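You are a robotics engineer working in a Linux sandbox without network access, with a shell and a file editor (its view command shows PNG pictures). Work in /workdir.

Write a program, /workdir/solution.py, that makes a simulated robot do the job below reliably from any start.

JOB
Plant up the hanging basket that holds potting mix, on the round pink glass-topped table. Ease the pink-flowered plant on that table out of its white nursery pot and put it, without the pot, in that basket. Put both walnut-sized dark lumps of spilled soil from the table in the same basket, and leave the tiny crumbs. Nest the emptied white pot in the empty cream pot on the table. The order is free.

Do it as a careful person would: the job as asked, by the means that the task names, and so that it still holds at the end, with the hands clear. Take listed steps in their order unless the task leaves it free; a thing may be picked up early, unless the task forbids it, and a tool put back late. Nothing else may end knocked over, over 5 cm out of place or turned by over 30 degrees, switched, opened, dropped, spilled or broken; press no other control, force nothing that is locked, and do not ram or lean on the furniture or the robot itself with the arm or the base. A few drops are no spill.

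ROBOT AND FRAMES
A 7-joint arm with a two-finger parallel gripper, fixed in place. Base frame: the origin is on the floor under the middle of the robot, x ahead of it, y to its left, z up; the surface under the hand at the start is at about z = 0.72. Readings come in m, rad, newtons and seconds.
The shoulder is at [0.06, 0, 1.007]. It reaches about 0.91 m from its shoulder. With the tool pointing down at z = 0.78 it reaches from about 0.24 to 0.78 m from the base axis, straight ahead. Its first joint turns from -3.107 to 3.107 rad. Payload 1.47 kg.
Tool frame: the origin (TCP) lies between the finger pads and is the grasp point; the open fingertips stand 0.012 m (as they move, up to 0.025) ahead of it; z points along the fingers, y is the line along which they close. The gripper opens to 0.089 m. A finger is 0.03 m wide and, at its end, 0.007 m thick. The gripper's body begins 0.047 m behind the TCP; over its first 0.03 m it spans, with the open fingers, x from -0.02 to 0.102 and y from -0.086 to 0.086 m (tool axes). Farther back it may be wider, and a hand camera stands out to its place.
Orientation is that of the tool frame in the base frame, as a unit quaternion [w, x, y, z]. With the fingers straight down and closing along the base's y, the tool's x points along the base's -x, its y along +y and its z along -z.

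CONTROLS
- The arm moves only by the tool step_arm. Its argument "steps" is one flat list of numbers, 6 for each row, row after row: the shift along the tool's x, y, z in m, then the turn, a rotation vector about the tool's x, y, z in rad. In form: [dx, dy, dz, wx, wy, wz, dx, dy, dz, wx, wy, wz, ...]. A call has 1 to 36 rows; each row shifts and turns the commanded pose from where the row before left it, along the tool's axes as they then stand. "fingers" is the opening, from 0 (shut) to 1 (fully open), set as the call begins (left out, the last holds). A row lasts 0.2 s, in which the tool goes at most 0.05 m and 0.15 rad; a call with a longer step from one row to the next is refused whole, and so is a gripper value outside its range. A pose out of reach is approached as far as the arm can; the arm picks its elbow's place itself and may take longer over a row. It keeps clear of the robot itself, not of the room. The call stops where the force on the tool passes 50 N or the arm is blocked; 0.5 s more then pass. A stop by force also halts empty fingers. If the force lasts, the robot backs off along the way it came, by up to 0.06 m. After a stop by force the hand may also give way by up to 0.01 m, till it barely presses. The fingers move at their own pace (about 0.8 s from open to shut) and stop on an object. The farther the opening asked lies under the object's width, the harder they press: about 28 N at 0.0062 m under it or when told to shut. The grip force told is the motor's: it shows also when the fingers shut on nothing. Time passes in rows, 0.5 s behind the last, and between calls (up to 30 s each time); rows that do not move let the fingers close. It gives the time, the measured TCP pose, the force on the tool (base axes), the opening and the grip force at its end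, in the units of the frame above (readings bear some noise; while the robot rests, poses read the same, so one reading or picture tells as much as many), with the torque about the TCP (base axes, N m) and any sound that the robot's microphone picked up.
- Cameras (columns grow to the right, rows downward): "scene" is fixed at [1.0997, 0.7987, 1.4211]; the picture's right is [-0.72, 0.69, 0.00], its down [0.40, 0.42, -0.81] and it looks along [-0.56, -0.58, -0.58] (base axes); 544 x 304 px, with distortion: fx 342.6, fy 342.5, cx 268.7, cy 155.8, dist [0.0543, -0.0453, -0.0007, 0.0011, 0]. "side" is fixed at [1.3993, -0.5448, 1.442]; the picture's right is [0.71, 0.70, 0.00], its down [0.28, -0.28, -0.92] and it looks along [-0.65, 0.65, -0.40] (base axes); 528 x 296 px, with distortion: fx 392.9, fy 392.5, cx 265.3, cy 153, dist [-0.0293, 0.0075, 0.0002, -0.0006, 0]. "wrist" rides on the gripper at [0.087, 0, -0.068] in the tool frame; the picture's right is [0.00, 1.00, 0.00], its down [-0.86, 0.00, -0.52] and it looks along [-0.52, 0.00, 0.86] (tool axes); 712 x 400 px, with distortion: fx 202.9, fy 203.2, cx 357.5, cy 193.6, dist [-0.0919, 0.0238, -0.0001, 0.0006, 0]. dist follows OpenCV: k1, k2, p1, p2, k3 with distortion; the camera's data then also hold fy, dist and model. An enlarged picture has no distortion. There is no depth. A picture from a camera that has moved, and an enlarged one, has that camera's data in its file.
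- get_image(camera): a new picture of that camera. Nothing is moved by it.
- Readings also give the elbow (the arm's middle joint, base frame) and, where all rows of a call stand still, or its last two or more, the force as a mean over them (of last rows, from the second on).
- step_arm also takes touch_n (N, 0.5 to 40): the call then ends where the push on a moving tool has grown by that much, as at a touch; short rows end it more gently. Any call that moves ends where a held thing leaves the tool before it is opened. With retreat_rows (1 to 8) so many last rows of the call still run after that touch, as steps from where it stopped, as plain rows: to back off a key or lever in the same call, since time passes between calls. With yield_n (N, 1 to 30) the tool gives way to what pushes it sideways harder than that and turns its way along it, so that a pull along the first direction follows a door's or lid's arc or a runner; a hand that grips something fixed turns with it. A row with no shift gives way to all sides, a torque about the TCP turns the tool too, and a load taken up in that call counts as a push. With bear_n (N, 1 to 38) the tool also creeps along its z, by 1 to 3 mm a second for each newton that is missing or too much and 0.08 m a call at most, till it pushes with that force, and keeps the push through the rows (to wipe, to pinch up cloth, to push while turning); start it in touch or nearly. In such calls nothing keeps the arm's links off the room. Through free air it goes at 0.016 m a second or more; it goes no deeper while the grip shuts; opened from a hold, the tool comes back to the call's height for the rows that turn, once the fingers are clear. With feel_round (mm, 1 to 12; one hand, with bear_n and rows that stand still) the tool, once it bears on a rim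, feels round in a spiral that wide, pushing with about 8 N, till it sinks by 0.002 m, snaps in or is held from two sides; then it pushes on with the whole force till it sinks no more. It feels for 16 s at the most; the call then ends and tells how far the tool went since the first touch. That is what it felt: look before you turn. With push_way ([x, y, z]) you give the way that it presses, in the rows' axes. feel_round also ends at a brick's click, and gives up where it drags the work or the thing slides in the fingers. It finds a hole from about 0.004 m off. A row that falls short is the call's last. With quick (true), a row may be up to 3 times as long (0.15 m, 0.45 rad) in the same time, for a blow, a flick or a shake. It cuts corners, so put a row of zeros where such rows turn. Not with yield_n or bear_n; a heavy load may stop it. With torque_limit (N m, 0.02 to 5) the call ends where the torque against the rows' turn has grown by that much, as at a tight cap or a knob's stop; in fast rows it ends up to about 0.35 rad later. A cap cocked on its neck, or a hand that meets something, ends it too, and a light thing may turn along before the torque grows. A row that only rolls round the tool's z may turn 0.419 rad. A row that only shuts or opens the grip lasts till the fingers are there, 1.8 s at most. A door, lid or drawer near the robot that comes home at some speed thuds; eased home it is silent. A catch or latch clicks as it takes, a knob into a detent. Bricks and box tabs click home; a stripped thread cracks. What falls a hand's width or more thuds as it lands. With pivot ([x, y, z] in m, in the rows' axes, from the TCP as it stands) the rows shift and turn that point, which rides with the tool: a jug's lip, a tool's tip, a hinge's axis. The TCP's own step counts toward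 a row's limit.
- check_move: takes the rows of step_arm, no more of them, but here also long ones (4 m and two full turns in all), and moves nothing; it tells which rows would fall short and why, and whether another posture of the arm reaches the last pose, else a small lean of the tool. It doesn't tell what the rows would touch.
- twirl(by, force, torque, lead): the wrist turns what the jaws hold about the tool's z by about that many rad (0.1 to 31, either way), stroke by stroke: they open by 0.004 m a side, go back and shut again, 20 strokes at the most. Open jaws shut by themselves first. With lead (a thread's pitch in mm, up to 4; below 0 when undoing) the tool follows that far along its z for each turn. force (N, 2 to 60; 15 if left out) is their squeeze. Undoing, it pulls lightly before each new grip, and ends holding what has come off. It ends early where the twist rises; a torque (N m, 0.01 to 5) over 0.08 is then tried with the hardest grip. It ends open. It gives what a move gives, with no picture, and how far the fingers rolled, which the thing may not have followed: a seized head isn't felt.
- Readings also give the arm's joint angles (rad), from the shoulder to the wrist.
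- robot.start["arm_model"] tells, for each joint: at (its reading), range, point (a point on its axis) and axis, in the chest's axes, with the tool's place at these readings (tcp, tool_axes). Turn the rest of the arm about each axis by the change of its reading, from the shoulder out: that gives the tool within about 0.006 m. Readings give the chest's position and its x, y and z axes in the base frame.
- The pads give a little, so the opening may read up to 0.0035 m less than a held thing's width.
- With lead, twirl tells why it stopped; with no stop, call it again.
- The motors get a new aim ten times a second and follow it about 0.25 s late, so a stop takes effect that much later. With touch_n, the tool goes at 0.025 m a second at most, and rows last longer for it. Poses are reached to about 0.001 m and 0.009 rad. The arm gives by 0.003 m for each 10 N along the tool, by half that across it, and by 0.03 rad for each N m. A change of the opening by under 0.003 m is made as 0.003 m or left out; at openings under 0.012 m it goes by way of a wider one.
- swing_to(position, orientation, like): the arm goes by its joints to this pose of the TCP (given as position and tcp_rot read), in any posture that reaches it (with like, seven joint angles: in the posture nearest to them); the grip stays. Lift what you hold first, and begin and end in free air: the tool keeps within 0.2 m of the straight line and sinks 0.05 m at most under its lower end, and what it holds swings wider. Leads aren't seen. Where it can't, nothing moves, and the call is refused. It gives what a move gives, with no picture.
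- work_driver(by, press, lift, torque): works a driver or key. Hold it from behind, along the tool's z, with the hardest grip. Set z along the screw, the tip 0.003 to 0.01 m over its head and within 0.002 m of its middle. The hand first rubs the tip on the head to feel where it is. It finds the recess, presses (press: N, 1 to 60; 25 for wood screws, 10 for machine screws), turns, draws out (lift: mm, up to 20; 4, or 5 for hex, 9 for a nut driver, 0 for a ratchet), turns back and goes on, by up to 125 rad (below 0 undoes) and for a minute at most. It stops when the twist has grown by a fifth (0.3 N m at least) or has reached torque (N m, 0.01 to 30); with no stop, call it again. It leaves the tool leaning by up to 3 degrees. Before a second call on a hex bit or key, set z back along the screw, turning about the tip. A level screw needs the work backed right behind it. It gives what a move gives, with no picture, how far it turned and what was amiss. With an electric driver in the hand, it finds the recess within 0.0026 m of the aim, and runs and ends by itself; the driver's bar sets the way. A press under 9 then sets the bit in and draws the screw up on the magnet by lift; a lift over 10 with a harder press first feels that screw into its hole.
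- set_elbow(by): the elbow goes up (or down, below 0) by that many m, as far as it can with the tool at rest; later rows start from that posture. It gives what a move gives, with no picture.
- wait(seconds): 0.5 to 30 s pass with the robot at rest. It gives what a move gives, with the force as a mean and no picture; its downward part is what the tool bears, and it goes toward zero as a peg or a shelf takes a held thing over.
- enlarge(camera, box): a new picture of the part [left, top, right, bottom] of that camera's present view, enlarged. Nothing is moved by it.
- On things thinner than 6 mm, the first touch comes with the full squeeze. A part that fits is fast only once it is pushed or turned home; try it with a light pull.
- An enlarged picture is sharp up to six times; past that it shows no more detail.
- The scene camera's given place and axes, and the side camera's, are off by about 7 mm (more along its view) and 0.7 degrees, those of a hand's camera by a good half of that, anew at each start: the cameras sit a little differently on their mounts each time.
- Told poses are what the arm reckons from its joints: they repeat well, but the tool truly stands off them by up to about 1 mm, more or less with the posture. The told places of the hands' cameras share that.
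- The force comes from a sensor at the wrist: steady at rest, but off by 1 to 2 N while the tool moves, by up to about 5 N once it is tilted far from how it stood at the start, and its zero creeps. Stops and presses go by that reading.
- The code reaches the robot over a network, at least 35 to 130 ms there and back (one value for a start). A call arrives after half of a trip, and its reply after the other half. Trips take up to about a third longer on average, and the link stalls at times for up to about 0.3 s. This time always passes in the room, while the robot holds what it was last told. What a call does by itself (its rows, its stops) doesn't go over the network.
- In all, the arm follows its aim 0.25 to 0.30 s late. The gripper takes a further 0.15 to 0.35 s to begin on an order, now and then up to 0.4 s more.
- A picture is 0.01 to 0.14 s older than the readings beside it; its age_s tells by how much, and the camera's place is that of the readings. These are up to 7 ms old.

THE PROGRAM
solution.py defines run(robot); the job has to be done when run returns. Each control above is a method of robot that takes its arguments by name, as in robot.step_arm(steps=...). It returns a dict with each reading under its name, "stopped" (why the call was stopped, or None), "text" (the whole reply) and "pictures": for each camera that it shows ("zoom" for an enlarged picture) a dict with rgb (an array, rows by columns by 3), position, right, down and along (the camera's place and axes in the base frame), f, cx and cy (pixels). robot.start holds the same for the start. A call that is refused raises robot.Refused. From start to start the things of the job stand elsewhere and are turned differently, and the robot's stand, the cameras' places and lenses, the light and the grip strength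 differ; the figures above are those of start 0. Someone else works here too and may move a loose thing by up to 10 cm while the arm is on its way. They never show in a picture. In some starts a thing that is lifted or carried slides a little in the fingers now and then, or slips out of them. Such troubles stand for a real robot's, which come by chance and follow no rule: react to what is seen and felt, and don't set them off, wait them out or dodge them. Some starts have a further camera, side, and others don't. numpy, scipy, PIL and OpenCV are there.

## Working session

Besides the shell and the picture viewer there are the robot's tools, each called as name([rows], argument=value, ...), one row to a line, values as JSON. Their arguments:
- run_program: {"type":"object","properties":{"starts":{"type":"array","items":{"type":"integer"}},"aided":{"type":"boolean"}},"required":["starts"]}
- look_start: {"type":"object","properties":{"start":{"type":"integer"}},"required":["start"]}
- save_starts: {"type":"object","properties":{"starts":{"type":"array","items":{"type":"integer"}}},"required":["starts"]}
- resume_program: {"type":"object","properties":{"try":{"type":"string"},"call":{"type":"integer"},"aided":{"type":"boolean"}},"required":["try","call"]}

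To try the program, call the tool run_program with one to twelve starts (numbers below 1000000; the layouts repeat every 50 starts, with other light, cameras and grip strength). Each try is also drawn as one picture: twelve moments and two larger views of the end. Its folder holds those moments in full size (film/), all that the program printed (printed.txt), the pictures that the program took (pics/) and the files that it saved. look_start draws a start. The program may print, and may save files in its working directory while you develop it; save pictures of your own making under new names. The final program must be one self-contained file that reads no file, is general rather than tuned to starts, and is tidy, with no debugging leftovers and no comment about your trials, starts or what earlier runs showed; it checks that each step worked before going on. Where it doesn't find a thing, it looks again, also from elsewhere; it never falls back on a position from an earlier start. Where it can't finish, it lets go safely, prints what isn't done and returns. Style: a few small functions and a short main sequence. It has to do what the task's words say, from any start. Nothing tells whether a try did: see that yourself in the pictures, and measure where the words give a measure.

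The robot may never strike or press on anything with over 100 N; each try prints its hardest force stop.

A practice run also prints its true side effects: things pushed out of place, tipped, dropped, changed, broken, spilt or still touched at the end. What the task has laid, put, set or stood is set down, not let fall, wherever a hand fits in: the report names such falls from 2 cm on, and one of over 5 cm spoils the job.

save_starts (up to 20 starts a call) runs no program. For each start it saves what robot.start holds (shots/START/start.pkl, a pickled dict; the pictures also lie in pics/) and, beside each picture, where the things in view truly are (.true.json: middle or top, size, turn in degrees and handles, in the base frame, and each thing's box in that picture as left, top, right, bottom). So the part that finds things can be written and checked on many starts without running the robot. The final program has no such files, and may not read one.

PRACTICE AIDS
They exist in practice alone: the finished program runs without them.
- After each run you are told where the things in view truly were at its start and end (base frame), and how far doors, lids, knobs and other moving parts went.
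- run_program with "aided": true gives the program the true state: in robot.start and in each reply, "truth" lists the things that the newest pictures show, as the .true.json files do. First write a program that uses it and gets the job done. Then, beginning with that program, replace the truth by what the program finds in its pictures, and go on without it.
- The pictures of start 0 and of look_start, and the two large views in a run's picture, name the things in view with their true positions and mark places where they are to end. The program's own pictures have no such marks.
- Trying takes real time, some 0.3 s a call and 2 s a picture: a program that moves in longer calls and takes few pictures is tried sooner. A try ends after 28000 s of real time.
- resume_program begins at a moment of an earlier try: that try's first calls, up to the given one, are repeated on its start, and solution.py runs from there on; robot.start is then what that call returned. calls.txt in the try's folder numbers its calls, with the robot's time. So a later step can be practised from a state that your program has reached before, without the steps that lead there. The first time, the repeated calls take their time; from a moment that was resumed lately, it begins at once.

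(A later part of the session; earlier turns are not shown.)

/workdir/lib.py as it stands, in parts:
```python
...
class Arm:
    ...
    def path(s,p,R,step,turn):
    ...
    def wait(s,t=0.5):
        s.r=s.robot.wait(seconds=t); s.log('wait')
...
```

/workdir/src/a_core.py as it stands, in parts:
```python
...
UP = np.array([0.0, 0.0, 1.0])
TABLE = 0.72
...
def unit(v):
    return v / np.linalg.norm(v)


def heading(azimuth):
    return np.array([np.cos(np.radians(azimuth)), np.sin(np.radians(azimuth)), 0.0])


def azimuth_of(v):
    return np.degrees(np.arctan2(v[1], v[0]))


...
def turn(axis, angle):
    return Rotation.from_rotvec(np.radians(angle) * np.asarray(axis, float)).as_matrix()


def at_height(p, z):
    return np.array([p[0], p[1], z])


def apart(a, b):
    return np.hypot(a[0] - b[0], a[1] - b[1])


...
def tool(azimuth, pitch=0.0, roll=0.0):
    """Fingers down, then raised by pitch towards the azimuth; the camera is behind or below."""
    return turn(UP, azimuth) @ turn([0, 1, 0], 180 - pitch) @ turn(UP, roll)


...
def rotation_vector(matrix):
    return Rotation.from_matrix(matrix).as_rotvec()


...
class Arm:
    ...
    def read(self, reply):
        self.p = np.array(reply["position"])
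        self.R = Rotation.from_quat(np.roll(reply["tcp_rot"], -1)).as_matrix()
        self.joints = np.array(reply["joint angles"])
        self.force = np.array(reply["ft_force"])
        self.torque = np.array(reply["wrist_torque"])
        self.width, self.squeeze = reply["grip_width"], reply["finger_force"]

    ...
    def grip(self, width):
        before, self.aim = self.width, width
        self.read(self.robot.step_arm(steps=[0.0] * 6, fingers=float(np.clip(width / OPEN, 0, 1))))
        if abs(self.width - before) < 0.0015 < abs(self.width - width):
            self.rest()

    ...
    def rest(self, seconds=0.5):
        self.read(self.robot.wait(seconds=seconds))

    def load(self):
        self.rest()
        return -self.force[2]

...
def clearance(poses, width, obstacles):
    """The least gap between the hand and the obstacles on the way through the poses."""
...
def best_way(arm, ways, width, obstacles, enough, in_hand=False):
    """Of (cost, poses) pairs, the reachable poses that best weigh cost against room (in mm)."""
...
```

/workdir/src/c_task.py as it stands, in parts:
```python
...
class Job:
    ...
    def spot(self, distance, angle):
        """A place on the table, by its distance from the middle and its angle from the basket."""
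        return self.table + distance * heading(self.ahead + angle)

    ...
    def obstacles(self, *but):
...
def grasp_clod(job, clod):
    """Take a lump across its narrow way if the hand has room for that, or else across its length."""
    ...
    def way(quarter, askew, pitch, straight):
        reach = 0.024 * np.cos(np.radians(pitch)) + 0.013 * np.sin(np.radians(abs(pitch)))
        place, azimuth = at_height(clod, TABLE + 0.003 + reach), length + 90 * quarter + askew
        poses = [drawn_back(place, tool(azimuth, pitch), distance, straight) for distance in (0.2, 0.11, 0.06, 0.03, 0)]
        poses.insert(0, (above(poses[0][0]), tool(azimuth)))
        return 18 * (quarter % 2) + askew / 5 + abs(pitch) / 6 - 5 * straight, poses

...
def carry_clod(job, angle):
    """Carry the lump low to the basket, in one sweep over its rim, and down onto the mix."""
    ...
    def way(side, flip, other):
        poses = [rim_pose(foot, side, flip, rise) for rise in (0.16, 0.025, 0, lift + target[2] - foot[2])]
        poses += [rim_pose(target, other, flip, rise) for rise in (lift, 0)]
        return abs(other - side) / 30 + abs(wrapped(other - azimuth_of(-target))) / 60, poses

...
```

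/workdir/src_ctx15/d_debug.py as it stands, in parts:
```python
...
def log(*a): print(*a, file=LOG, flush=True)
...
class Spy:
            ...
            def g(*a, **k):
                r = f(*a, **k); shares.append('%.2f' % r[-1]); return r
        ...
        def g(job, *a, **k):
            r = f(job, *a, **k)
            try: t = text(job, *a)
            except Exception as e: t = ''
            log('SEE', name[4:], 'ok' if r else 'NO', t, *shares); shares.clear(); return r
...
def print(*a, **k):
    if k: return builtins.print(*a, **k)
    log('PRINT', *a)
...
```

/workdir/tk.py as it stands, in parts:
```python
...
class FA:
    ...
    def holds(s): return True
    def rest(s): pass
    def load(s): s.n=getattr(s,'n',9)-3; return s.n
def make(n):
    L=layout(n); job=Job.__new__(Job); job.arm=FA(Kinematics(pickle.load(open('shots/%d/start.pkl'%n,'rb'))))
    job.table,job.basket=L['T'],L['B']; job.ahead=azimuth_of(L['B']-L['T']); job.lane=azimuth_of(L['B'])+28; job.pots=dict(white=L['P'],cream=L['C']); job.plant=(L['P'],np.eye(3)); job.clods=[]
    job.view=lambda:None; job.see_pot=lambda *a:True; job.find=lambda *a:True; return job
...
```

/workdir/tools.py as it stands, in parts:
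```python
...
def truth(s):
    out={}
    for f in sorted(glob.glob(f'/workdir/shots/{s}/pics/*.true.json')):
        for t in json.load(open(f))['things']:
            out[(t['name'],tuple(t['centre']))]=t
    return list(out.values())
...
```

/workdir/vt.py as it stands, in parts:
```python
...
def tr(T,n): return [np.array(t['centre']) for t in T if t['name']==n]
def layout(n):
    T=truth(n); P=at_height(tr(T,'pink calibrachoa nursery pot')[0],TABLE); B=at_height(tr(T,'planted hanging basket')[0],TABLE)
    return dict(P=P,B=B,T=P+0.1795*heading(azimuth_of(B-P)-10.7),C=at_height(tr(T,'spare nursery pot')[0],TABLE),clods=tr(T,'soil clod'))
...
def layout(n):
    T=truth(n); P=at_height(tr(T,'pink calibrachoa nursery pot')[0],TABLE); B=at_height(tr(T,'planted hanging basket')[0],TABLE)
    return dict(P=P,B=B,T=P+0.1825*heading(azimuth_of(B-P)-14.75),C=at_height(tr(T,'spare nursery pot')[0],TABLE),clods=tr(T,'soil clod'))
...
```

```bash
cd /workdir; cat > cs.py <<'E'
import glob,re,sys,numpy as np
rows=[]
for d in sorted(sum((glob.glob('runs/%s*'%a) for a in sys.argv[1:]),[])):
    try: L=open(d+'/log.txt').read().split('\n')
    except: continue
    cl=None;out=[]
    for i,l in enumerate(L):
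        m=re.match(r'SEE cl(\d+) (\d+)x(\d+) a(-?\d+)( t\d+)?',l)
        if m: cl=m.groups()
        if l.startswith('PHASE grasp_potted') or l.startswith('PHASE grasp_ball'): cl=None
        m=re.match(r'SEE g([\d.]+):([\d.]+)/(\d+)',l)
        if m and cl:
            a,w,f=map(float,m.groups())
            later=[re.search(r'w([\d.]+)/(\d+)',x) for x in L[i+1:i+6] if re.match(r'\d+ \(',x)]
            f2=later[0].group(2) if later and later[0] else '?'
            out.append('%s%s %.1f>%.1f e%.1f %d/%s'%(cl[0],'T' if cl[4] else '',a,w,w-a,f,f2))
    print(d[5:].replace('_start','/'),' | '.join(out))
E
python3 cs.py 113 114 118 123 127; grep -il "broken" runs/1[0-2]*/printed.txt runs/1[0-2]*/calls.txt 2>/dev/null | head
```

```text
113/49 41 32.4>36.9 e4.5 10/9 | 49 33.5>37.6 e4.1 11/10
113/50 41 33.1>38.0 e4.9 14/14 | 49 33.5>38.0 e4.5 12/12
113/51 49 33.1>37.2 e4.1 11/12 | 41 32.2>36.4 e4.2 12/12
113/52 49 33.2>37.5 e4.3 14/13 | 41 32.0>35.9 e3.9 15/13
113/53 41 32.2>36.4 e4.2 10/10 | 49 33.5>37.6 e4.1 12/10
113/54 49 33.4>37.6 e4.2 10/10 | 41 32.1>36.3 e4.2 9/9
113/55 49 33.4>38.0 e4.6 11/11 | 41 32.2>34.4 e2.2 4/2
113/56 41 32.1>35.6 e3.5 10/10 | 49 40.8>44.0 e3.2 11/11
114/51 49 33.2>37.9 e4.7 12/11 | 41 32.2>36.0 e3.8 10/10
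114/53 41 32.2>36.4 e4.2 9/10 | 49 33.4>37.6 e4.2 12/10
114/57 41 32.2>36.8 e4.6 9/10 | 49 40.8>44.9 e4.1 9/9
114/58 41 32.0>36.4 e4.4 12/12 | 49 33.2>37.6 e4.4 15/14
114/59 49 33.6>38.4 e4.8 11/11 | 41 33.1>37.6 e4.5 10/10
114/60 41 32.3>36.0 e3.7 10/11 | 49 33.5>37.4 e3.9 10/10
118/61 49 33.4>37.9 e4.5 12/12 | 41 32.8>38.4 e5.6 12/12
118/62 41 32.2>36.4 e4.2 11/12 | 49 33.3>37.6 e4.3 9/8
118/63 41 32.2>36.4 e4.2 9/9 | 49 34.0>38.1 e4.1 9/8
118/64 41 31.7>32.4 e0.7 1/9 | 41 27.2>30.4 e3.2 9/6 | 49 39.9>43.6 e3.7 9/8
118/65 41 32.1>36.7 e4.6 9/8 | 49 33.6>38.2 e4.6 10/10
118/66 41 32.1>34.4 e2.3 6/4 | 49 39.5>43.3 e3.8 13/9
118/67 41 32.2>36.4 e4.2 10/9 | 49 33.3>37.7 e4.4 12/12
118/68 41 32.1>36.0 e3.9 9/8 | 49 33.3>35.6 e2.3 8/8
123/64 41 31.4>32.0 e0.6 2/4 | 41 28.2>29.6 e1.4 4/12 | 41 25.0>28.9 e3.9 12/5 | 49 40.7>43.9 e3.2 9/8
123/70 41 31.7>36.8 e5.1 13/14 | 49 33.2>35.6 e2.4 6/5
123/72 41 31.8>35.3 e3.5 10/10 | 49 33.3>38.3 e5.0 17/14 | 49T 29.4>32.4 e3.0 9/10
123/73 41 31.9>36.8 e4.9 9/9 | 49 40.7>45.6 e4.9 11/11
123/74 41 33.1>37.7 e4.6 10/9 | 49 40.7>44.4 e3.7 8/8
123/75 41 31.8>36.5 e4.7 9/8 | 49 33.3>36.7 e3.4 9/9
123/76 49 33.3>38.1 e4.8 10/8 | 41 31.9>35.5 e3.6 8/8
123/77 41 31.9>36.0 e4.1 12/12 | 49 33.3>36.8 e3.5 11/11
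127/78 49 33.3>36.9 e3.6 12/12 | 41 33.0>36.9 e3.9 9/9
127/79 49 33.2>37.6 e4.4 12/12 | 41 31.6>36.0 e4.4 12/11
127/80 49 33.3>37.6 e4.3 10/8 | 41 31.4>35.2 e3.8 9/9
127/81 41 31.8>34.8 e3.0 6/5 | 49 33.4>37.1 e3.7 8/8
127/82 41 31.9>35.3 e3.4 7/6 | 49 33.3>37.5 e4.2 11/11
127/83 49 40.7>45.1 e4.4 12/13 | 41 32.8>34.9 e2.1 4/0 | 41 32.9>38.1 e5.2 11/12
127/84 49 33.2>35.3 e2.1 11/8 | 41 31.8>34.3 e2.5 6/7
127/85 41 31.8>35.6 e3.8 13/13 | 49 33.3>36.7 e3.4 11/11
127/86 41 31.7>34.4 e2.7 8/8 | 49 40.7>44.0 e3.3 12/9
127/87 49 33.1>36.3 e3.2 14/14 | 41 31.8>34.8 e3.0 9/9
```

```bash
cd /workdir; python3 - <<'E'
import glob,re,numpy as np
for d in sorted(glob.glob('runs/11[348]*')+glob.glob('runs/12[37]*')):
    L=open(d+'/log.txt').read().split('\n'); ph='';r=[];pin=[];pot=[];al=[];cl=None
    for l in L:
        if l.startswith('PHASE'): ph=l[6:]
        m=re.match(r'SEE cl(\d+) (\d+)x(\d+) a(-?\d+)',l)
        if m: cl=m.groups()
        m=re.match(r'SEE g([\d.]+):([\d.]+)/(\d+)',l)
        if m and ph=='grasp_clod':
            a,w,f=map(float,m.groups())
            if w-a>2: r.append('%s a%s w%.1f k%.1f'%(cl[0],cl[3],w,f/(w-a)))
        m=re.search(r' w([\d.]+)/(\d+)',l)
        if m and ph=='pinch_pot' and float(m.group(1))<8: pin.append(float(m.group(2)))
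    print(d[5:].replace('_start','/'),'pin%.0f'%(np.median(pin) if pin else 0),' | '.join(r))
E
```

```text
113/49 pin26 41 a8 w36.9 k2.2 | 49 a-4 w37.6 k2.7
113/50 pin24 41 a10 w38.0 k2.9 | 49 a-11 w38.0 k2.7
113/51 pin22 49 a2 w37.2 k2.7 | 41 a7 w36.4 k2.9
113/52 pin27 49 a-2 w37.5 k3.3 | 41 a12 w35.9 k3.8
113/53 pin27 41 a9 w36.4 k2.4 | 49 a0 w37.6 k2.9
113/54 pin27 49 a0 w37.6 k2.4 | 41 a12 w36.3 k2.1
113/55 pin28 49 a0 w38.0 k2.4 | 41 a-2 w34.4 k1.8
113/56 pin28 41 a12 w35.6 k2.9 | 49 a-3 w44.0 k3.4
114/51 pin22 49 a2 w37.9 k2.6 | 41 a7 w36.0 k2.6
114/53 pin28 41 a8 w36.4 k2.1 | 49 a-1 w37.6 k2.9
114/57 pin25 41 a4 w36.8 k2.0 | 49 a-1 w44.9 k2.2
114/58 pin27 41 a7 w36.4 k2.7 | 49 a1 w37.6 k3.4
114/59 pin23 49 a-2 w38.4 k2.3 | 41 a6 w37.6 k2.2
114/60 pin24 41 a7 w36.0 k2.7 | 49 a5 w37.4 k2.6
118/61 pin28 49 a-5 w37.9 k2.7 | 41 a11 w38.4 k2.1
118/62 pin24 41 a5 w36.4 k2.6 | 49 a-5 w37.6 k2.1
118/63 pin28 41 a5 w36.4 k2.1 | 49 a2 w38.1 k2.2
118/64 pin28 41 a5 w30.4 k2.8 | 49 a2 w43.6 k2.4
118/65 pin24 41 a10 w36.7 k2.0 | 49 a-4 w38.2 k2.2
118/66 pin21 41 a14 w34.4 k2.6 | 49 a-12 w43.3 k3.4
118/67 pin28 41 a6 w36.4 k2.4 | 49 a3 w37.7 k2.7
118/68 pin27 41 a11 w36.0 k2.3 | 49 a-9 w35.6 k3.5
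123/64 pin27 41 a8 w28.9 k3.1 | 49 a-1 w43.9 k2.8
123/70 pin26 41 a14 w36.8 k2.5 | 49 a-3 w35.6 k2.5
123/72 pin27 41 a6 w35.3 k2.9 | 49 a1 w38.3 k3.4 | 49 a-6 w32.4 k3.0
123/73 pin22 41 a10 w36.8 k1.8 | 49 a-0 w45.6 k2.2
123/74 pin28 41 a4 w37.7 k2.2 | 49 a-13 w44.4 k2.2
123/75 pin27 41 a9 w36.5 k1.9 | 49 a-1 w36.7 k2.6
123/76 pin24 49 a4 w38.1 k2.1 | 41 a9 w35.5 k2.2
123/77 pin24 41 a16 w36.0 k2.9 | 49 a-3 w36.8 k3.1
127/78 pin27 49 a-7 w36.9 k3.3 | 41 a-0 w36.9 k2.3
127/79 pin27 49 a-1 w37.6 k2.7 | 41 a10 w36.0 k2.7
127/80 pin27 49 a0 w37.6 k2.3 | 41 a9 w35.2 k2.4
127/81 pin26 41 a11 w34.8 k2.0 | 49 a23 w37.1 k2.2
127/82 pin23 41 a11 w35.3 k2.1 | 49 a-1 w37.5 k2.6
127/83 pin27 49 a3 w45.1 k2.7 | 41 a6 w34.9 k1.9 | 41 a14 w38.1 k2.1
127/84 pin27 49 a-6 w35.3 k5.2 | 41 a10 w34.3 k2.4
127/85 pin27 41 a13 w35.6 k3.4 | 49 a-7 w36.7 k3.2
127/86 pin28 41 a6 w34.4 k3.0 | 49 a1 w44.0 k3.6
127/87 pin0 49 a3 w36.3 k4.4 | 41 a10 w34.8 k3.0
```

```bash
cd /workdir; diff <(sed -n '/^def measure_clod/,/^def carry_clod/p' runs/118_start61/solution.py) <(sed -n '/^def measure_clod/,/^def carry_clod/p' src/c_task.py); for r in 113_start49 114_start57 118_start67 127_start81 127_start82 127_start86 127_start87; do grep -B1 "^SEE g3" runs/$r/log.txt | grep -v "SEE\|--" | sed 's/ j [-0-9. ]*//' | cut -c1-80 | paste -sd' '; done
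```

```text
11c11,14
<     seen = [c for c in find_clods(Evidence([view], "clod", job.hulls()), job.table) if apart(c, clod) < 0.02]
---
>     evidence = Evidence([view], "clod", job.hulls())
>     seen = [c for c in find_clods(evidence, job.table) if apart(c, clod) < 0.02]
>     if not seen and evidence.share(placed(CLOD, clod)) < 0:
>         raise Setback("no lump is to be seen there from above")
14c17
<     return clod, np.interp(widths, (0.0335, 0.04, 0.0485, 0.0535), (0.0265, 0.0372, 0.039, 0.046)), length
---
>     return clod, np.interp(widths, *zip(*CLOD_CORE)), length
33,34c36,38
<     arm.follow(poses[1:4])
<     if Evidence([job.view()], "clod", job.hulls()).share(placed(CLOD, clod)) < -0.2:
---
>     if arm.follow(poses[1:4], touch_n=6):
>         failure = "something is in the hand's way"
>     elif Evidence([job.view()], "clod", job.hulls()).share(placed(CLOD, clod)) < -0.2:
49 (532 132 750) F0,0,2 w36.9/10 79 (422 51 751) F1,1,1 w37.6/11cl49(423 53 736 t0 y-111)
49 (450 92 748) F-0,-0,1 w36.8/9
49 (532 52 747) F0,0,1 w36.4/10 79 (444 8 747) F0,0,0 w37.7/12cl49(443 9 737 t4 y-33)
49 (565 170 749) F-0,-0,0 w34.8/6 99 (417 134 749) F-0,-0,1 w37.1/8cl49(415 131 736 t0 y44)
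49 (616 -17 747) F-0,0,-0 w35.3/7 79 (459 0 749) F-0,0,0 w37.5/11cl49(460 -2 736 t3 y83)
49 (546 144 746) F1,-0,-0 w34.4/8
49 (498 287 747) F0,-0,1 w36.3/14 79 (498 399 748) F-0,-1,3 w34.8/9
```

```bash
cd /workdir; cat > src/p15.py <<'E'

def probe(robot):
    arm = Arm(robot); out = []
    for a in (35, 35, 34.2, 34.2, 33.2, 33.2, 33.2, 32.4, 32.4, 31.6, 31.6, 35):
        arm.grip(a / 1000); t = '%.1f>%.1f/%.1f' % (a, arm.width * 1000, arm.squeeze); arm.rest(); out.append(t + '>%.1f/%.1f' % (arm.width * 1000, arm.squeeze)); arm.grip(0.045)
    log('PRINT', *out)
E
./b.sh a_core.py b_view.py c_task.py d_debug.py p15.py; sed -n 47,51p runs/127_start84/calls.txt | cut -c1-200
```

```text
47 70.5 s step_arm
48 71.7 s step_arm
49 73.6 s step_arm
50 74.7 s step_arm
51 79.7 s step_arm
```

resume_program(try="127_start84", call=48, aided=true)

```text
start 84: the program ran to its end; ended at 118 s after 36 calls; force stops 0; side effects: soil clod broken; picture: runs/128_start84/film.png
truly, at the start (base frame, m): pink calibrachoa plant middle [0.449, 0.193, 0.776], turned -45.0 degrees; planted hanging basket middle [0.714, 0.415, 0.798], turned -35.0 degrees; soil clod middle [0.559, 0.05, 0.736], turned 139.0 degrees; soil clod middle [0.59, 0.123, 0.732], turned 10.0 degrees; pink calibrachoa nursery pot middle [0.448, 0.193, 0.781], turned -165.0 degrees; spare nursery pot middle [0.742, 0.092, 0.781], turned -45.0 degrees; pink calibrachoa shoots middle [0.454, 0.132, 0.896], turned to 0.1 degrees (shut 0.0, open -50.0); pink calibrachoa shoots middle [0.509, 0.189, 0.904], turned to 0.1 degrees (shut 0.0, open -50.0); pink calibrachoa shoots middle [0.378, 0.202, 0.874], turned to 0.2 degrees (shut 0.0, open -50.0); pink calibrachoa shoots middle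 [0.447, 0.256, 0.901], turned to 0.2 degrees (shut 0.0, open -50.0)
truly, at the end (base frame, m): pink calibrachoa plant middle [0.449, 0.193, 0.776], turned -45.0 degrees; planted hanging basket middle [0.714, 0.415, 0.798], turned -35.0 degrees; soil clod middle [0.558, 0.052, 0.736], turned 137.0 degrees; soil clod middle [0.59, 0.123, 0.732], turned 10.0 degrees; pink calibrachoa nursery pot middle [0.448, 0.193, 0.781], turned -165.0 degrees; spare nursery pot middle [0.742, 0.092, 0.781], turned -45.0 degrees; pink calibrachoa shoots middle [0.454, 0.132, 0.896], turned to 0.1 degrees (shut 0.0, open -50.0); pink calibrachoa shoots middle [0.509, 0.189, 0.904], turned to 0.1 degrees (shut 0.0, open -50.0); pink calibrachoa shoots middle [0.378, 0.202, 0.874], turned to 0.2 degrees (shut 0.0, open -50.0); pink calibrachoa shoots middle [0.447, 0.256, 0.901], turned to 0.2 degrees (shut 0.0, open -50.0); basket hanger cord middle [0.533, 0.427, 0.723]; plant food jar middle [0.43, 0.428, 0.803], turned -39.0 degrees; plant label middle [0.452, 0.409, 0.89], turned 51.0 degrees; plant food jar lid middle [0.43, 0.428, 0.88], turned -39.0 degrees
truly, parts that move: pink calibrachoa shoots turns from 0 (shut) to -50 (open) degrees: 0.1 at the start, 0.1 to 0.1 on the way, 0.1 at the end; pink calibrachoa shoots turns from 0 (shut) to -50 (open) degrees: 0.1 at the start, 0.1 to 0.1 on the way, 0.1 at the end; pink calibrachoa shoots turns from 0 (shut) to -50 (open) degrees: 0.2 at the start, 0.2 to 0.2 on the way, 0.2 at the end; pink calibrachoa shoots turns from 0 (shut) to -50 (open) degrees: 0.2 at the start, 0.2 to 0.2 on the way, 0.2 at the end
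```

```bash
cd /workdir; grep PRINT runs/128*/log.txt; grep -o "cl49([^)]*)" runs/128*/log.txt | paste -sd' '
```

```text
PRINT 35.0>37.0/5.8>37.0/5.7 35.0>36.3/6.3>36.3/5.4 34.2>36.3/7.2>36.3/6.8 34.2>36.0/6.5>36.0/6.9 33.2>35.6/11.2>35.6/8.6 33.2>35.3/8.5>35.3/8.3 33.2>35.6/6.4>35.6/6.3 32.4>35.3/9.9>35.3/9.7 32.4>34.7/8.1>34.7/8.3 31.6>34.0/11.7>34.0/10.9 31.6>34.3/8.4>34.3/8.7 35.0>35.3/1.7>35.3/1.5
cl49(560 51 736 t3 y136) cl49(560 51 736 t0 y137) cl49(561 51 737 t3 y136) cl49(561 52 737 t6 y137) cl49(560 51 736 t1 y137) cl49(560 51 737 t4 y137) cl49(560 51 736 t1 y137) cl49(561 51 737 t6 y137) cl49(560 51 736 t1 y137) cl49(561 52 737 t8 y137) cl49(560 51 736 t1 y137) cl49(560 52 737 t6 y137) cl49(559 52 736 t1 y137) cl49(560 52 737 t4 y136) cl49(559 52 736 t1 y136) cl49(559 53 737 t6 y136) cl49(558 52 736 t1 y137) cl49(559 53 737 t4 y137) cl49(558 52 736 t1 y137) cl49(558 53 737 t4 y137) cl49(558 52 736 t1 y137)
```

```bash
cd /workdir; cat > src/p15.py <<'E'

def probe(robot):
    arm = Arm(robot); out = []
    for a in AIMS:
        arm.grip(a / 1000); t = '%.1f>%.1f/%.1f' % (a, arm.width * 1000, arm.squeeze); arm.rest(); out.append(t + '>%.1f/%.1f' % (arm.width * 1000, arm.squeeze)); arm.grip(0.045)
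    log('PRINT', *out)
AIMS = (33.2,)
E
./b.sh a_core.py b_view.py c_task.py d_debug.py p15.py
```

```text
(no output)
```

resume_program(try="127_start84", call=48, aided=true)

```text
start 84: the program ran to its end; ended at 76 s after 3 calls; force stops 0; side effects: none; picture: runs/129_start84/film.png
truly, at the start (base frame, m): pink calibrachoa plant middle [0.449, 0.193, 0.776], turned -45.0 degrees; planted hanging basket middle [0.714, 0.415, 0.798], turned -35.0 degrees; soil clod middle [0.559, 0.05, 0.736], turned 139.0 degrees; soil clod middle [0.59, 0.123, 0.732], turned 10.0 degrees; pink calibrachoa nursery pot middle [0.448, 0.193, 0.781], turned -165.0 degrees; spare nursery pot middle [0.742, 0.092, 0.781], turned -45.0 degrees; pink calibrachoa shoots middle [0.454, 0.132, 0.896], turned to 0.1 degrees (shut 0.0, open -50.0); pink calibrachoa shoots middle [0.509, 0.189, 0.904], turned to 0.1 degrees (shut 0.0, open -50.0); pink calibrachoa shoots middle [0.378, 0.202, 0.874], turned to 0.2 degrees (shut 0.0, open -50.0); pink calibrachoa shoots middle [0.447, 0.256, 0.901], turned to 0.2 degrees (shut 0.0, open -50.0)
truly, at the end (base frame, m): pink calibrachoa plant middle [0.449, 0.193, 0.776], turned -45.0 degrees; planted hanging basket middle [0.714, 0.415, 0.798], turned -35.0 degrees; soil clod middle [0.56, 0.051, 0.736], turned 137.0 degrees; soil clod middle [0.59, 0.123, 0.732], turned 10.0 degrees; pink calibrachoa nursery pot middle [0.448, 0.193, 0.781], turned -165.0 degrees; spare nursery pot middle [0.742, 0.092, 0.781], turned -45.0 degrees; pink calibrachoa shoots middle [0.454, 0.132, 0.896], turned to 0.1 degrees (shut 0.0, open -50.0); pink calibrachoa shoots middle [0.509, 0.189, 0.904], turned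 to 0.1 degrees (shut 0.0, open -50.0); pink calibrachoa shoots middle [0.378, 0.202, 0.874], turned to 0.2 degrees (shut 0.0, open -50.0); pink calibrachoa shoots middle [0.447, 0.256, 0.901], turned to 0.2 degrees (shut 0.0, open -50.0); basket hanger cord middle [0.533, 0.427, 0.723]; plant food jar middle [0.43, 0.428, 0.803], turned -39.0 degrees; plant label middle [0.452, 0.409, 0.89], turned 51.0 degrees; plant food jar lid middle [0.43, 0.428, 0.88], turned -39.0 degrees
truly, parts that move: pink calibrachoa shoots turns from 0 (shut) to -50 (open) degrees: 0.1 at the start, 0.1 to 0.1 on the way, 0.1 at the end; pink calibrachoa shoots turns from 0 (shut) to -50 (open) degrees: 0.1 at the start, 0.1 to 0.1 on the way, 0.1 at the end; pink calibrachoa shoots turns from 0 (shut) to -50 (open) degrees: 0.2 at the start, 0.2 to 0.2 on the way, 0.2 at the end; pink calibrachoa shoots turns from 0 (shut) to -50 (open) degrees: 0.2 at the start, 0.2 to 0.2 on the way, 0.2 at the end
```

```bash
cd /workdir; grep PRINT runs/129*/log.txt; grep -o "cl49([^)]*)" runs/129*/log.txt | paste -sd' '; python3 - <<'E'
import pickle
s=pickle.load(open('/workdir/runs/127_start84/snap11_grasp_clod.pkl','rb'))
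print([t for t in s['truth'] if t['name']=='soil clod'])
E
```

```text
PRINT 33.2>35.3/11.3>35.6/7.9
cl49(560 51 737 t3 y136)
[{'name': 'soil clod', 'centre': [0.559, 0.05, 0.736], 'size': [0.049, 0.04, 0.032], 'yaw': 139.0, 'tilt': 0, 'foot_top_z': [0.72, 0.752]}, {'name': 'soil clod', 'centre': [0.59, 0.123, 0.732], 'size': [0.041, 0.039, 0.025], 'yaw': 10.0, 'tilt': 0, 'foot_top_z': [0.72, 0.745]}]
```

```bash
cd /workdir; awk '/^PHASE/{ph=$2} /cl4[19]\(/{print ph, $0}' runs/127_start84/log.txt | sed 's/ j [-0-9. ]*/ /' | cut -c1-150 | tail -n +12; . ./f.sh; f 127_start84 "PHASE bed_in" "END" 22 130;  cat > src/p0.py <<'E'

def probe(robot): robot.wait(seconds=0.5)
E
./b.sh a_core.py b_view.py c_task.py d_debug.py p0.py
```

```text
carry_clod 86 (624 392 843) F-0,1,0 w44.6/0 cl41(634 402 821 t21 y7)
carry_clod 87 (624 394 920) F-0,-0,0 w44.6/0 cl41(633 405 821 t29 y4)
carry_clod 88 (558 352 1069) F-0,0,-0 w44.6/0 cl41(630 419 814 t67 y3)
pour 129 (455 67 795) F0,-0,-4 w87.1/28 pl(461 89 800 t64 y-46) cl49(638 446 802 t18 y144) cl41(630 419 812 t70 y2) pot(463 91 804 t64 y165)
grasp_ball 192 (483 164 783) F-5,-4,5 w84.8/24 cl41(631 420 811 t73 y2) sh[-14]
carry_plant 195 (442 138 876) F0,-0,-4 w86.8/26 pl(445 144 853 t7 y-61) cl49(639 446 801 t21 y143) sh[-12]
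carry_plant 199 (771 508 918) F2,-4,-0 w86.8/26 pl(778 509 895 t14 y-86) cl41(631 420 810 t76 y3) sh[-11]
PHASE bed_in
200 (771 507 917) F2,-3,-1 w86.8/26 
201 (772 506 914) F0,-1,-3 w86.8/25 TOUCH pl(779 507 891 t15 y-86)
202 (770 506 913) F3,-5,0 w86.8/26  pl(776 505 890 t18 y-85)
203 (763 511 900) F1,-2,-2 w84.5/17  pl(765 508 881 t17 y-79)
204 (765 506 898) F0,-0,-3 w84.5/16  pl(767 503 879 t18 y-80)
205 (763 504 894) F0,-2,-3 w84.5/16  pl(765 502 875 t18 y-79)
206 (763 503 888) F0,-2,-3 w84.5/16  pl(765 500 869 t16 y-79)
207 (762 501 884) F-0,-2,-2 w84.2/15  pl(764 499 865 t15 y-78) sh[-11]
208 (760 499 879) F0,-2,-2 w83.5/16  pl(762 497 859 t15 y-78) sh[-13]
209 (760 497 873) F-0,-2,-1 w83.5/16  pl(761 495 854 t15 y-78) sh[-16]
210 (758 496 870) F0,-2,-0 w83.5/16  pl(760 494 850 t15 y-77) sh[-18]
211 (758 494 865) F1,-2,2 w83.2/16  pl(760 493 846 t14 y-77) sh[-19]
212 (757 494 861) F0,-2,4 w83.2/16  pl(759 492 842 t15 y-77) sh[-22]
213 (758 494 856) F0,-3,6 w83.2/16  pl(759 492 838 t15 y-77) sh[-23]
214 (758 494 855) F1,-2,6 w83.2/15  sh[-24]
215 (757 494 854) F1,-2,6 w83.2/15  sh[-25]
216 (757 494 853) F0,-3,6 w83.2/15  sh[-25]
PHASE leave_plant
217 (756 494 853) F0,-0,1 w88.8/0  pl(756 489 841 t13 y-76) sh[-14]
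218 (756 495 852) F0,-0,2 w88.8/0  pl(757 490 840 t14 y-66)
219 (711 355 1015) F-0,-0,-0 w88.8/0 
```

resume_program(try="127_start84", call=60, aided=true)

```text
start 84: the program ran to its end; ended at 99 s after 1 calls; force stops 0; side effects: none; picture: runs/130_start84/film.png
truly, at the start (base frame, m): pink calibrachoa plant middle [0.449, 0.193, 0.776], turned -45.0 degrees; planted hanging basket middle [0.714, 0.415, 0.798], turned -35.0 degrees; soil clod middle [0.559, 0.05, 0.736], turned 139.0 degrees; soil clod middle [0.59, 0.123, 0.732], turned 10.0 degrees; pink calibrachoa nursery pot middle [0.448, 0.193, 0.781], turned -165.0 degrees; spare nursery pot middle [0.742, 0.092, 0.781], turned -45.0 degrees; pink calibrachoa shoots middle [0.454, 0.132, 0.896], turned to 0.1 degrees (shut 0.0, open -50.0); pink calibrachoa shoots middle [0.509, 0.189, 0.904], turned to 0.1 degrees (shut 0.0, open -50.0); pink calibrachoa shoots middle [0.378, 0.202, 0.874], turned to 0.2 degrees (shut 0.0, open -50.0); pink calibrachoa shoots middle [0.447, 0.256, 0.901], turned to 0.2 degrees (shut 0.0, open -50.0)
truly, at the end (base frame, m): pink calibrachoa plant middle [0.449, 0.193, 0.776], turned -45.0 degrees; planted hanging basket middle [0.714, 0.415, 0.798], turned -35.0 degrees; soil clod middle [0.591, -0.002, 0.737], turned 62.0 degrees; soil clod middle [0.59, 0.123, 0.732], turned 10.0 degrees; pink calibrachoa nursery pot middle [0.448, 0.193, 0.781], turned -165.0 degrees; spare nursery pot middle [0.742, 0.092, 0.781], turned -45.0 degrees; pink calibrachoa shoots middle [0.509, 0.189, 0.904], turned to 0.1 degrees (shut 0.0, open -50.0); pink calibrachoa shoots middle [0.454, 0.132, 0.896], turned to 0.1 degrees (shut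 0.0, open -50.0); pink calibrachoa shoots middle [0.447, 0.256, 0.901], turned to 0.2 degrees (shut 0.0, open -50.0); pink calibrachoa shoots middle [0.378, 0.202, 0.874], turned to 0.2 degrees (shut 0.0, open -50.0); plant label middle [0.452, 0.409, 0.89], turned 51.0 degrees; plant food jar lid middle [0.43, 0.428, 0.88], turned -39.0 degrees
truly, parts that move: pink calibrachoa shoots turns from 0 (shut) to -50 (open) degrees: 0.1 at the start, 0.1 to 0.1 on the way, 0.1 at the end; pink calibrachoa shoots turns from 0 (shut) to -50 (open) degrees: 0.1 at the start, 0.1 to 0.1 on the way, 0.1 at the end; pink calibrachoa shoots turns from 0 (shut) to -50 (open) degrees: 0.2 at the start, 0.2 to 0.2 on the way, 0.2 at the end; pink calibrachoa shoots turns from 0 (shut) to -50 (open) degrees: 0.2 at the start, 0.2 to 0.2 on the way, 0.2 at the end
```

```bash
cd /workdir; python3 - <<'E'
import glob,re,numpy as np
n=0
for d in sorted(glob.glob('runs/*_start*')):
    if int(d[5:8])<90: continue
    try: L=open(d+'/log.txt').read().split('\n')
    except: continue
    if not any('SEE table' in l for l in L): continue
    n+=1; ph='';T=None
    for i,l in enumerate(L):
        if l.startswith('PHASE'): ph=l[6:]; k=i
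        m=re.search(r'T\((\d+) (\d+)\)',l)
        if m: T=np.array(m.groups(),float)
        m=re.match(r'\d+ \((\S+) (\S+) (\S+)\).*left the',l)
        if m and ph.startswith('carry'):
            p=np.array(m.groups(),float); row=re.search(r'row (\d+)',l)
            c=[re.findall(r'(?:cl\d\d|pl)\((\S+) (\S+) (\S+)',x) for x in L[i:i+3]]; c=[x[0] for x in c if x]
            w=re.search(r'w([\d.]+)/(\d+)',L[i+1])
            q=np.array(c[-1],float) if c else p*np.nan
            print(d[5:].replace('_start','/'),ph,'call%d row%s'%(i-k,row.group(1)),'z%.0f r%.0f'%(p[2],np.linalg.norm(p[:2]-T)),'-> z%.0f moved %.0f'%(q[2],np.linalg.norm(q[:2]-p[:2])),w.group(0) if w else '')
print(n)
E
```

```text
090/16 carry_clod call2 row5 z786 r135 -> z737 moved 23 w32.8/0
090/19 carry_clod call2 row5 z786 r188 -> z744 moved 18 w34.8/0
091/15 carry_clod call3 row7 z814 r292 -> z736 moved 20 w32.8/0
091/15 carry_clod call3 row14 z912 r295 -> z732 moved 122 w32.8/0
102/27 carry_clod call3 row26 z927 r182 -> z66 moved 1310 w32.8/0
114/51 carry_plant call1 row9 z839 r223 -> z770 moved 33 w80.0/0
118/62 carry_clod call4 row12 z925 r138 -> z33 moved 793 w33.2/0
121/62 carry_clod call4 row4 z859 r287 -> z732 moved 69 w32.8/0
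121/62 carry_clod call4 row9 z926 r100 -> z738 moved 87 w32.4/0
121/66 carry_clod call4 row27 z880 r171 -> z764 moved 21 w30.0/0
121/66 carry_clod call6 row1 z905 r161 -> znan moved nan w30.0/0
121/66 carry_plant call4 row8 z832 r219 -> z770 moved 23 w79.2/0
121/66 carry_plant call4 row15 z878 r231 -> z770 moved 75 w80.3/0
121/70 carry_clod call4 row20 z924 r21 -> z736 moved 126 w32.8/0
123/70 carry_plant call4 row5 z810 r216 -> z769 moved 23 w78.8/0
123/72 carry_clod call4 row11 z926 r81 -> z733 moved 52 w33.1/0
127/78 carry_plant call4 row15 z876 r211 -> z771 moved 42 w79.2/0
127/83 carry_clod call4 row5 z861 r218 -> z12 moved 675 w40.3/0
127/83 carry_clod call3 row1 z754 r180 -> znan moved nan w32.6/0
101
```

```bash
cd /workdir; cat vt.py | head -40; python3 - <<'E'
import json,glob
print(json.load(open(glob.glob('/workdir/shots/3/*scene*.true.json')[0] if glob.glob('/workdir/shots/3/*scene*.true.json') else glob.glob('/workdir/shots/3/pics/*scene*.true.json')[0]))[:1])
E
nproc
```

```text
from tools import *
import time
exec(open('/workdir/src/a_core.py').read()+open('/workdir/src/b_view.py').read())
np.set_printoptions(precision=3,suppress=True,linewidth=200)
def tr(T,n): return [np.array(t['centre']) for t in T if t['name']==n]
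def layout(n):
    T=truth(n); P=at_height(tr(T,'pink calibrachoa nursery pot')[0],TABLE); B=at_height(tr(T,'planted hanging basket')[0],TABLE)
    return dict(P=P,B=B,T=P+0.1795*heading(azimuth_of(B-P)-10.7),C=at_height(tr(T,'spare nursery pot')[0],TABLE),clods=tr(T,'soil clod'))
def mk(s,T): return View(s['pic'],s['R'],s.get('mounting',np.zeros(3))).classify(T,[placed(h,s['p'],s['R']) for h in hand_parts(s['width'])])
def paint(m): return np.dstack([np.clip(-m,0,1)*160,np.clip(m,0,1)*255,0*m]).astype(np.uint8)
def draw(im,v,pts,c=(255,255,0)):
    h=cv2.convexHull(np.round(v.pixels(pts)*16).astype(np.int32)); cv2.polylines(im,[h],True,c,1,cv2.LINE_AA,4); return im
def layout(n):
    T=truth(n); P=at_height(tr(T,'pink calibrachoa nursery pot')[0],TABLE); B=at_height(tr(T,'planted hanging basket')[0],TABLE)
    return dict(P=P,B=B,T=P+0.1825*heading(azimuth_of(B-P)-14.75),C=at_height(tr(T,'spare nursery pot')[0],TABLE),clods=tr(T,'soil clod'))
def ball_truth(TT):
    c=tr(TT,'pink calibrachoa plant')[0]; sh=[t for t in TT if t['name']=='pink calibrachoa shoots']; ax=[np.array(t['axis']) for t in sh]
    A=unit(max((np.cross(x,y) for x in ax for y in ax),key=np.linalg.norm)); A*=np.sign(A@(np.array(sh[0]['pivot'])-c))
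    t=min(sh,key=lambda t:(np.array(t['centre'])-c)@A); d=np.array(t['pivot'])-c
    e=unit(np.cross(t['axis'],A)); br=turn(A,20)@(e*np.sign(e@d)); top=unit(UP-A*A[2])
    return c-0.0525*A,leaning(azimuth_of(A),np.degrees(np.arccos(A[2]))),np.degrees(np.arctan2(br@np.cross(top,A),br@top)),br
2Traceback (most recent call last):
  File "<stdin>", line 2, in <module>
KeyError: slice(None, 1, None)
```

```bash
cd /workdir; cat > te.py <<'E'
from tk import *
def p_floor(p,job):
    h=p[2]-0.028-TABLE
    if apart(p,job.basket)<0.165 or h<0.01: return 0
    tot=0
    for a in range(0,360,15):
        u=heading(a)[:2]; o=(p-job.table)[:2]; d=-o@u+np.sqrt(max((o@u)**2-o@o+0.306**2,0)); blocked=False
        for c,r in ((job.basket,0.135),(job.pots['white'],0.055),(job.pots['cream'],0.055)):
            v=(c-p)[:2]; blocked|=v@u>0 and abs(u[0]*v[1]-u[1]*v[0])<r
        tot+=0 if blocked else np.exp(-max(d,0)/(0.9*h))
    return tot/24
class EA(FA):
    def follow(s,P,step=0.04,sweep=0.13,**k):
        if s.on:
            s.joints=s.q; s.rows+=Arm.way(s,P,step,sweep)[1:]
        FA.follow(s,P)
    def lower(s,z,f): s.on=False
def one(n):
    L=layout(n); job=make(n); job.arm=EA(job.arm.kinematics); job.jar=tr(truth(n),'plant food jar'); job.jar=at_height(job.jar[0],TABLE) if job.jar else job.spot(0.235,84); job.planted=False
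    cl=[t for t in truth(n) if t['name']=='soil clod']; cl.sort(key=lambda t:-apart(t['centre'],L['P'])); out=[]
    job.hulls=lambda *a:0
    class Ev:
        def __init__(s,*a): pass
        def share(s,*a): return 1
    G=globals(); G['Evidence']=Ev; G['close_on_clod']=lambda *a:True
    for k,t in enumerate(cl):
        job.clods=[np.array(c['centre']) for c in cl[k+1:]]; job.arm.on=False; job.arm.rows=[]
        G['measure_clod']=lambda j,c:(np.array(t['centre']),(0.038,0.045),t['yaw']+(-2 if t['size'][0]>0.045 else 8))
        try:
            grasp_clod(job,None); job.arm.on=True; carry_clod(job,98+36*k)
        except Setback as e: out.append((np.nan,0,0,0)); continue
        ps=[p_floor(p,job) for p,_ in job.arm.rows]
        out.append((sum(ps),sum(x>0.01 for x in ps),len(ps),1000*clearance(job.arm.rows[:-2],0.04,job.obstacles())))
    return out
if __name__=='__main__':
    from multiprocessing import Pool
    R=Pool(2).map(one,range(0,50,int(sys.argv[1]) if len(sys.argv)>1 else 1))
    A=np.array([x for r in R for x in r]); print(' '.join('%.1f/%d'%(x[0],x[3]) for x in A))
    print('mean exposure %.2f high rows %.1f rows %.1f gap min %.0f, <5: %d'%(*np.nanmean(A,0)[:3],A[:,3].min(),(A[:,3]<5).sum()))
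E
time python3 te.py
```

```text
multiprocessing.pool.RemoteTraceback: 
"""
Traceback (most recent call last):
  File "/workdir/te.py", line 30, in one
    grasp_clod(job,None); job.arm.on=True; carry_clod(job,98+36*k)
    ~~~~~~~~~~^^^^^^^^^^
  File "<string>", line 201, in grasp_clod
  File "<string>", line 185, in measure_clod
  File "<string>", line 462, in places_around
TypeError: 'NoneType' object is not subscriptable
"""

The above exception was the direct cause of the following exception:

Traceback (most recent call last):
  File "/workdir/te.py", line 37, in <module>
    R=Pool(2).map(one,range(0,50,int(sys.argv[1]) if len(sys.argv)>1 else 1))
TypeError: 'NoneType' object is not subscriptable

real	0m0.750s
user	0m0.741s
sys	0m0.135s
```

```bash
cd /workdir; sed -i 's/G=globals();/G=grasp_clod.__globals__;/' te.py; time python3 te.py 2>&1 | tail -5
```

```text
    return self._map_async(func, iterable, mapstar, chunksize).get()
           ~~~~~~~~~~~~~~~~~~~~~~~~~~~~~~~~~~~~~~~~~~~~~~~~~~~~~~~^^
    raise self._value
TypeError: FA.rest() takes 1 positional argument but 2 were given
real	0m5.159s
user	0m9.624s
sys	0m0.106s
```

```bash
cd /workdir; sed -i 's/def rest(s): pass/def rest(s,*a): pass/' tk.py; time python3 te.py 2>&1 | tail -5
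```

```text
1.2/15 5.6/7 3.5/26 3.1/15 1.1/20 2.4/19 1.1/22 0.6/4 1.6/11 1.6/6 2.2/16 2.5/14 0.4/5 1.1/10 1.1/11 2.3/13 2.8/15 0.7/10 2.5/13 2.5/14 0.8/10 5.3/7 0.9/18 0.6/2 1.2/26 5.6/9 0.9/22 2.6/14 2.1/16 1.7/13 1.6/17 4.4/15 1.9/8 5.8/10 1.1/13 1.9/15 2.4/11 6.0/9 1.9/11 2.2/9 3.0/18 1.3/7 2.0/12 3.0/8 0.8/10 1.8/16 1.0/10 0.8/9 0.9/13 5.4/0 0.5/6 4.4/11 1.9/15 1.1/15 2.3/17 2.6/17 1.4/12 0.8/3 4.3/14 0.6/0 1.7/24 0.8/11 2.0/13 5.8/12 2.1/25 4.4/15 1.8/18 4.1/13 1.1/15 0.6/11 1.5/26 3.7/9 2.9/10 4.2/11 3.7/11 0.7/10 1.7/17 1.6/11 0.6/5 1.7/13 1.2/19 0.6/6 0.8/14 0.9/3 0.8/14 0.9/10 1.5/12 1.2/15 1.5/11 1.3/2 1.1/13 3.0/11 0.9/9 0.6/-2 2.1/10 3.1/6 0.9/18 3.0/10 1.1/16 5.0/14
mean exposure 2.09 high rows 13.6 rows 25.0 gap min -2, <5: 8
real	1m2.006s
user	1m49.484s
sys	0m0.212s
```

```bash
cd /workdir; cat > te2.py <<'E'
from te import *
import te,collections
G=grasp_clod.__globals__
def risk(job,poses):
    total=0
    for (a,Ra),(b,Rb) in zip(poses,poses[1:]):
        rows=max(np.linalg.norm(b-a)/0.04,np.linalg.norm(rotation_vector(Ra.T@Rb))/0.14); m=(a+b)/2
        total+=rows*min(max(m[2]-0.78,0),0.12)*apart(m,job.table)
    return total
USED=[]
def carry_clod(job, angle):
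    arm, place = job.arm, job.basket + 0.092 * heading(job.lane + angle)
    start, R, azimuth = arm.p + 0.006 * UP, arm.R, azimuth_of(-arm.R[:, 0])
    def way_over(straight, via, near, gate, z, slant, by, early):
        back = start - straight * R[:, 2]
        low, gate = at_height(back, max(back[2], TABLE + 0.06)), at_height(job.spot(*gate), z)
        via = at_height(job.spot(*via), low[2]) if via else low
        near = at_height(job.spot(*near), low[2]) if near else via
        top = at_height(near + slant * (gate - near), z)
        T = tool(azimuth + by)
        poses = [(start,R),(back,R),(low,R),(via,T if early==2 else R),(near,T if early>0 else R),(top,T if early>0 else R),(gate,T)]
        return 25*risk(job,poses)+ 20*(z-0.925) +abs(by)/60, poses
    def way_in(azimuth, lean):
        R = turn(heading(azimuth_of(place) - 90), lean) @ tool(azimuth)
        poses = [over[-1]] + [(at_height(place, z), R) for z in (0.92, 0.88, 0.825)]
        return lean / 10 + np.linalg.norm(rotation_vector(over[-1][1].T @ R)) / 2, poses
    choices = list(product(*OPTS)); ways=[way_over(*choice) for choice in choices]
    over = best_way(arm, ways, 0.04, job.obstacles(), 0.012, True)
    USED.append(choices[[w[1] is over for w in ways].index(True)])
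    choices = product(range(0, 360, 15), range(0, 33, 8))
    down = best_way(arm, [way_in(*choice) for choice in choices], 0.055, job.obstacles(), 0.008, True)
    low = sum(p[2] < TABLE + 0.07 for p, _ in over)
    arm.follow(over[:low], step=0.015)
    arm.follow(over[low:] + down[1:-1], step=0.04, sweep=0.14)
OPTS=eval(sys.argv[2])
te.carry_clod=carry_clod
def two(n): USED.clear(); r=one(n); return r,list(USED)
if __name__=='__main__':
    from multiprocessing import Pool
    R=Pool(2).map(two,range(0,50,int(sys.argv[1])))
    A=np.array([x for r,_ in R for x in r]); print(' '.join('%.1f/%d'%(x[0],x[3]) for x in A if x[0]>1.5 or x[3]<5))
    print('mean exposure %.2f high rows %.1f rows %.1f gap min %.0f, <5: %d'%(*np.nanmean(A,0)[:3],A[:,3].min(),(A[:,3]<5).sum()))
    U=[u for _,r in R for u in r]
    for col in zip(*U): print(dict(collections.Counter(col)))
E
time python3 te2.py 2 "((0.024,0.11,0.2),(None,(0.22,205),(0.24,225),(0.17,200)),(None,(0.12,222),(0.09,215),(0.14,210)),((0.05,240),(0.12,260)),(0.925,1.01),(0,0.5),(0,45,-45,90,-90),(0,1,2))" 2>&1 | tail -12
```

```text
2.4/13 1.9/17 2.3/8 1.8/8 2.2/10 1.5/11 2.8/11 1.9/18 0.9/0 1.9/15 0.8/3 1.5/10 1.7/17 0.9/2 0.5/-2
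mean exposure 1.26 high rows 14.7 rows 26.7 gap min -2, <5: 4
{0.024: 31, 0.11: 18, 0.2: 1}
{None: 29, (0.24, 225): 10, (0.17, 200): 1, (0.22, 205): 10}
{None: 37, (0.12, 222): 8, (0.14, 210): 3, (0.09, 215): 2}
{(0.12, 260): 17, (0.05, 240): 33}
{0.925: 50}
{0.5: 45, 0: 5}
{0: 47, -45: 1, 45: 2}
{0: 26, 1: 15, 2: 9}
real	3m13.282s
user	6m7.445s
sys	0m0.376s
```

```bash
cd /workdir; python3 - <<'E'
s=open('te2.py').read()
a=s.index('    def way_over'); b=s.index('    def way_in')
s=s[:a]+'''    def way_over(straight, aside, near, gate, z, by, early):
        back = start - straight * R[:, 2]
        low = at_height(back, max(back[2], TABLE + 0.06))
        via = low if aside is None else low + 0.08 * heading(job.ahead + aside)
        near, gate = at_height(job.spot(*near), via[2]) if near else via, at_height(job.spot(*gate), z)
        T = tool(azimuth + by)
        poses = [(p, R) for p in (start, back, low, via)] + [(p, T if early else R) for p in (near, at_height((near + gate) / 2, z))] + [(gate, T)]
        return W*risk(job,poses)+ 20*(z-0.925) +abs(by)/60, poses
'''+s[b:]
s=s.replace("OPTS=eval(sys.argv[2])","OPTS=eval(sys.argv[2]); W=float(sys.argv[3]); EN=float(sys.argv[4])").replace("job.obstacles(), 0.012, True","job.obstacles(), EN, True")
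open('te3.py','w').write(s)
E
time python3 te3.py 2 "((0.024,0.11,0.2),(None,120,180,240,300),(None,(0.12,222),(0.16,210)),((0.05,240),(0.12,260)),(0.925,1.01),(0,45,-45),(0,1))" 40 0.01 2>&1 | tail -12
```

```text
3.0/18 3.0/19 1.9/17 5.8/7 1.5/8 3.8/10 8.6/17 3.7/24 2.6/13 1.2/0 2.2/17 0.8/4 1.7/12 1.6/9 2.2/19 1.6/1 0.5/-2
mean exposure 1.58 high rows 15.4 rows 28.3 gap min -2, <5: 4
{0.024: 43, 0.11: 7}
{None: 25, 300: 10, 240: 13, 120: 2}
{None: 40, (0.12, 222): 4, (0.16, 210): 6}
{(0.12, 260): 13, (0.05, 240): 37}
{0.925: 50}
{0: 46, 45: 4}
{0: 27, 1: 23}
real	0m55.295s
user	1m44.749s
sys	0m0.236s
```

```bash
cd /workdir; python3 - <<'E'
from te import *
import matplotlib
E
python3 - <<'E' 2>&1 | tail -5
import sys; sys.path.insert(0,'/workdir')
from te import *
im=np.full((760,760,3),255,np.uint8); S=1100
def px(p,L):
    a=azimuth_of(L['B']-L['T']); v=turn(UP,90-a)@(at_height(p,0)-at_height(L['T'],0)); return (int(380+S*v[0]),int(380-S*v[1]))
L=layout(0); cv2.circle(im,px(L['T'],L),int(S*0.306),(200,0,200),2)
for c,rs in ((L['B'],(0.192,0.15)),(L['P'],(0.125,0.054)),(L['C'],(0.054,))):
    for r in rs: cv2.circle(im,px(c,L),int(S*r),(0,0,0),1)
cv2.arrowedLine(im,px(L['T'],L),px(L['T']-0.1*unit(at_height(L['T'],0)),L),(255,0,0),2)
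job=make(0)
for s in ((0.12,222),(0.05,240),(0.12,260),(0.22,205),(0.24,225)): cv2.drawMarker(im,px(job.spot(*s),L),(0,160,0),0,14,2)
for n in range(50):
    L=layout(n)
    for c in L['clods']: cv2.circle(im,px(c,L),4,(0,0,220),-1)
cv2.imwrite('/workdir/o_map.png',im)
E
```

```text
Traceback (most recent call last):
  File "<stdin>", line 2, in <module>
ModuleNotFoundError: No module named 'matplotlib'
```

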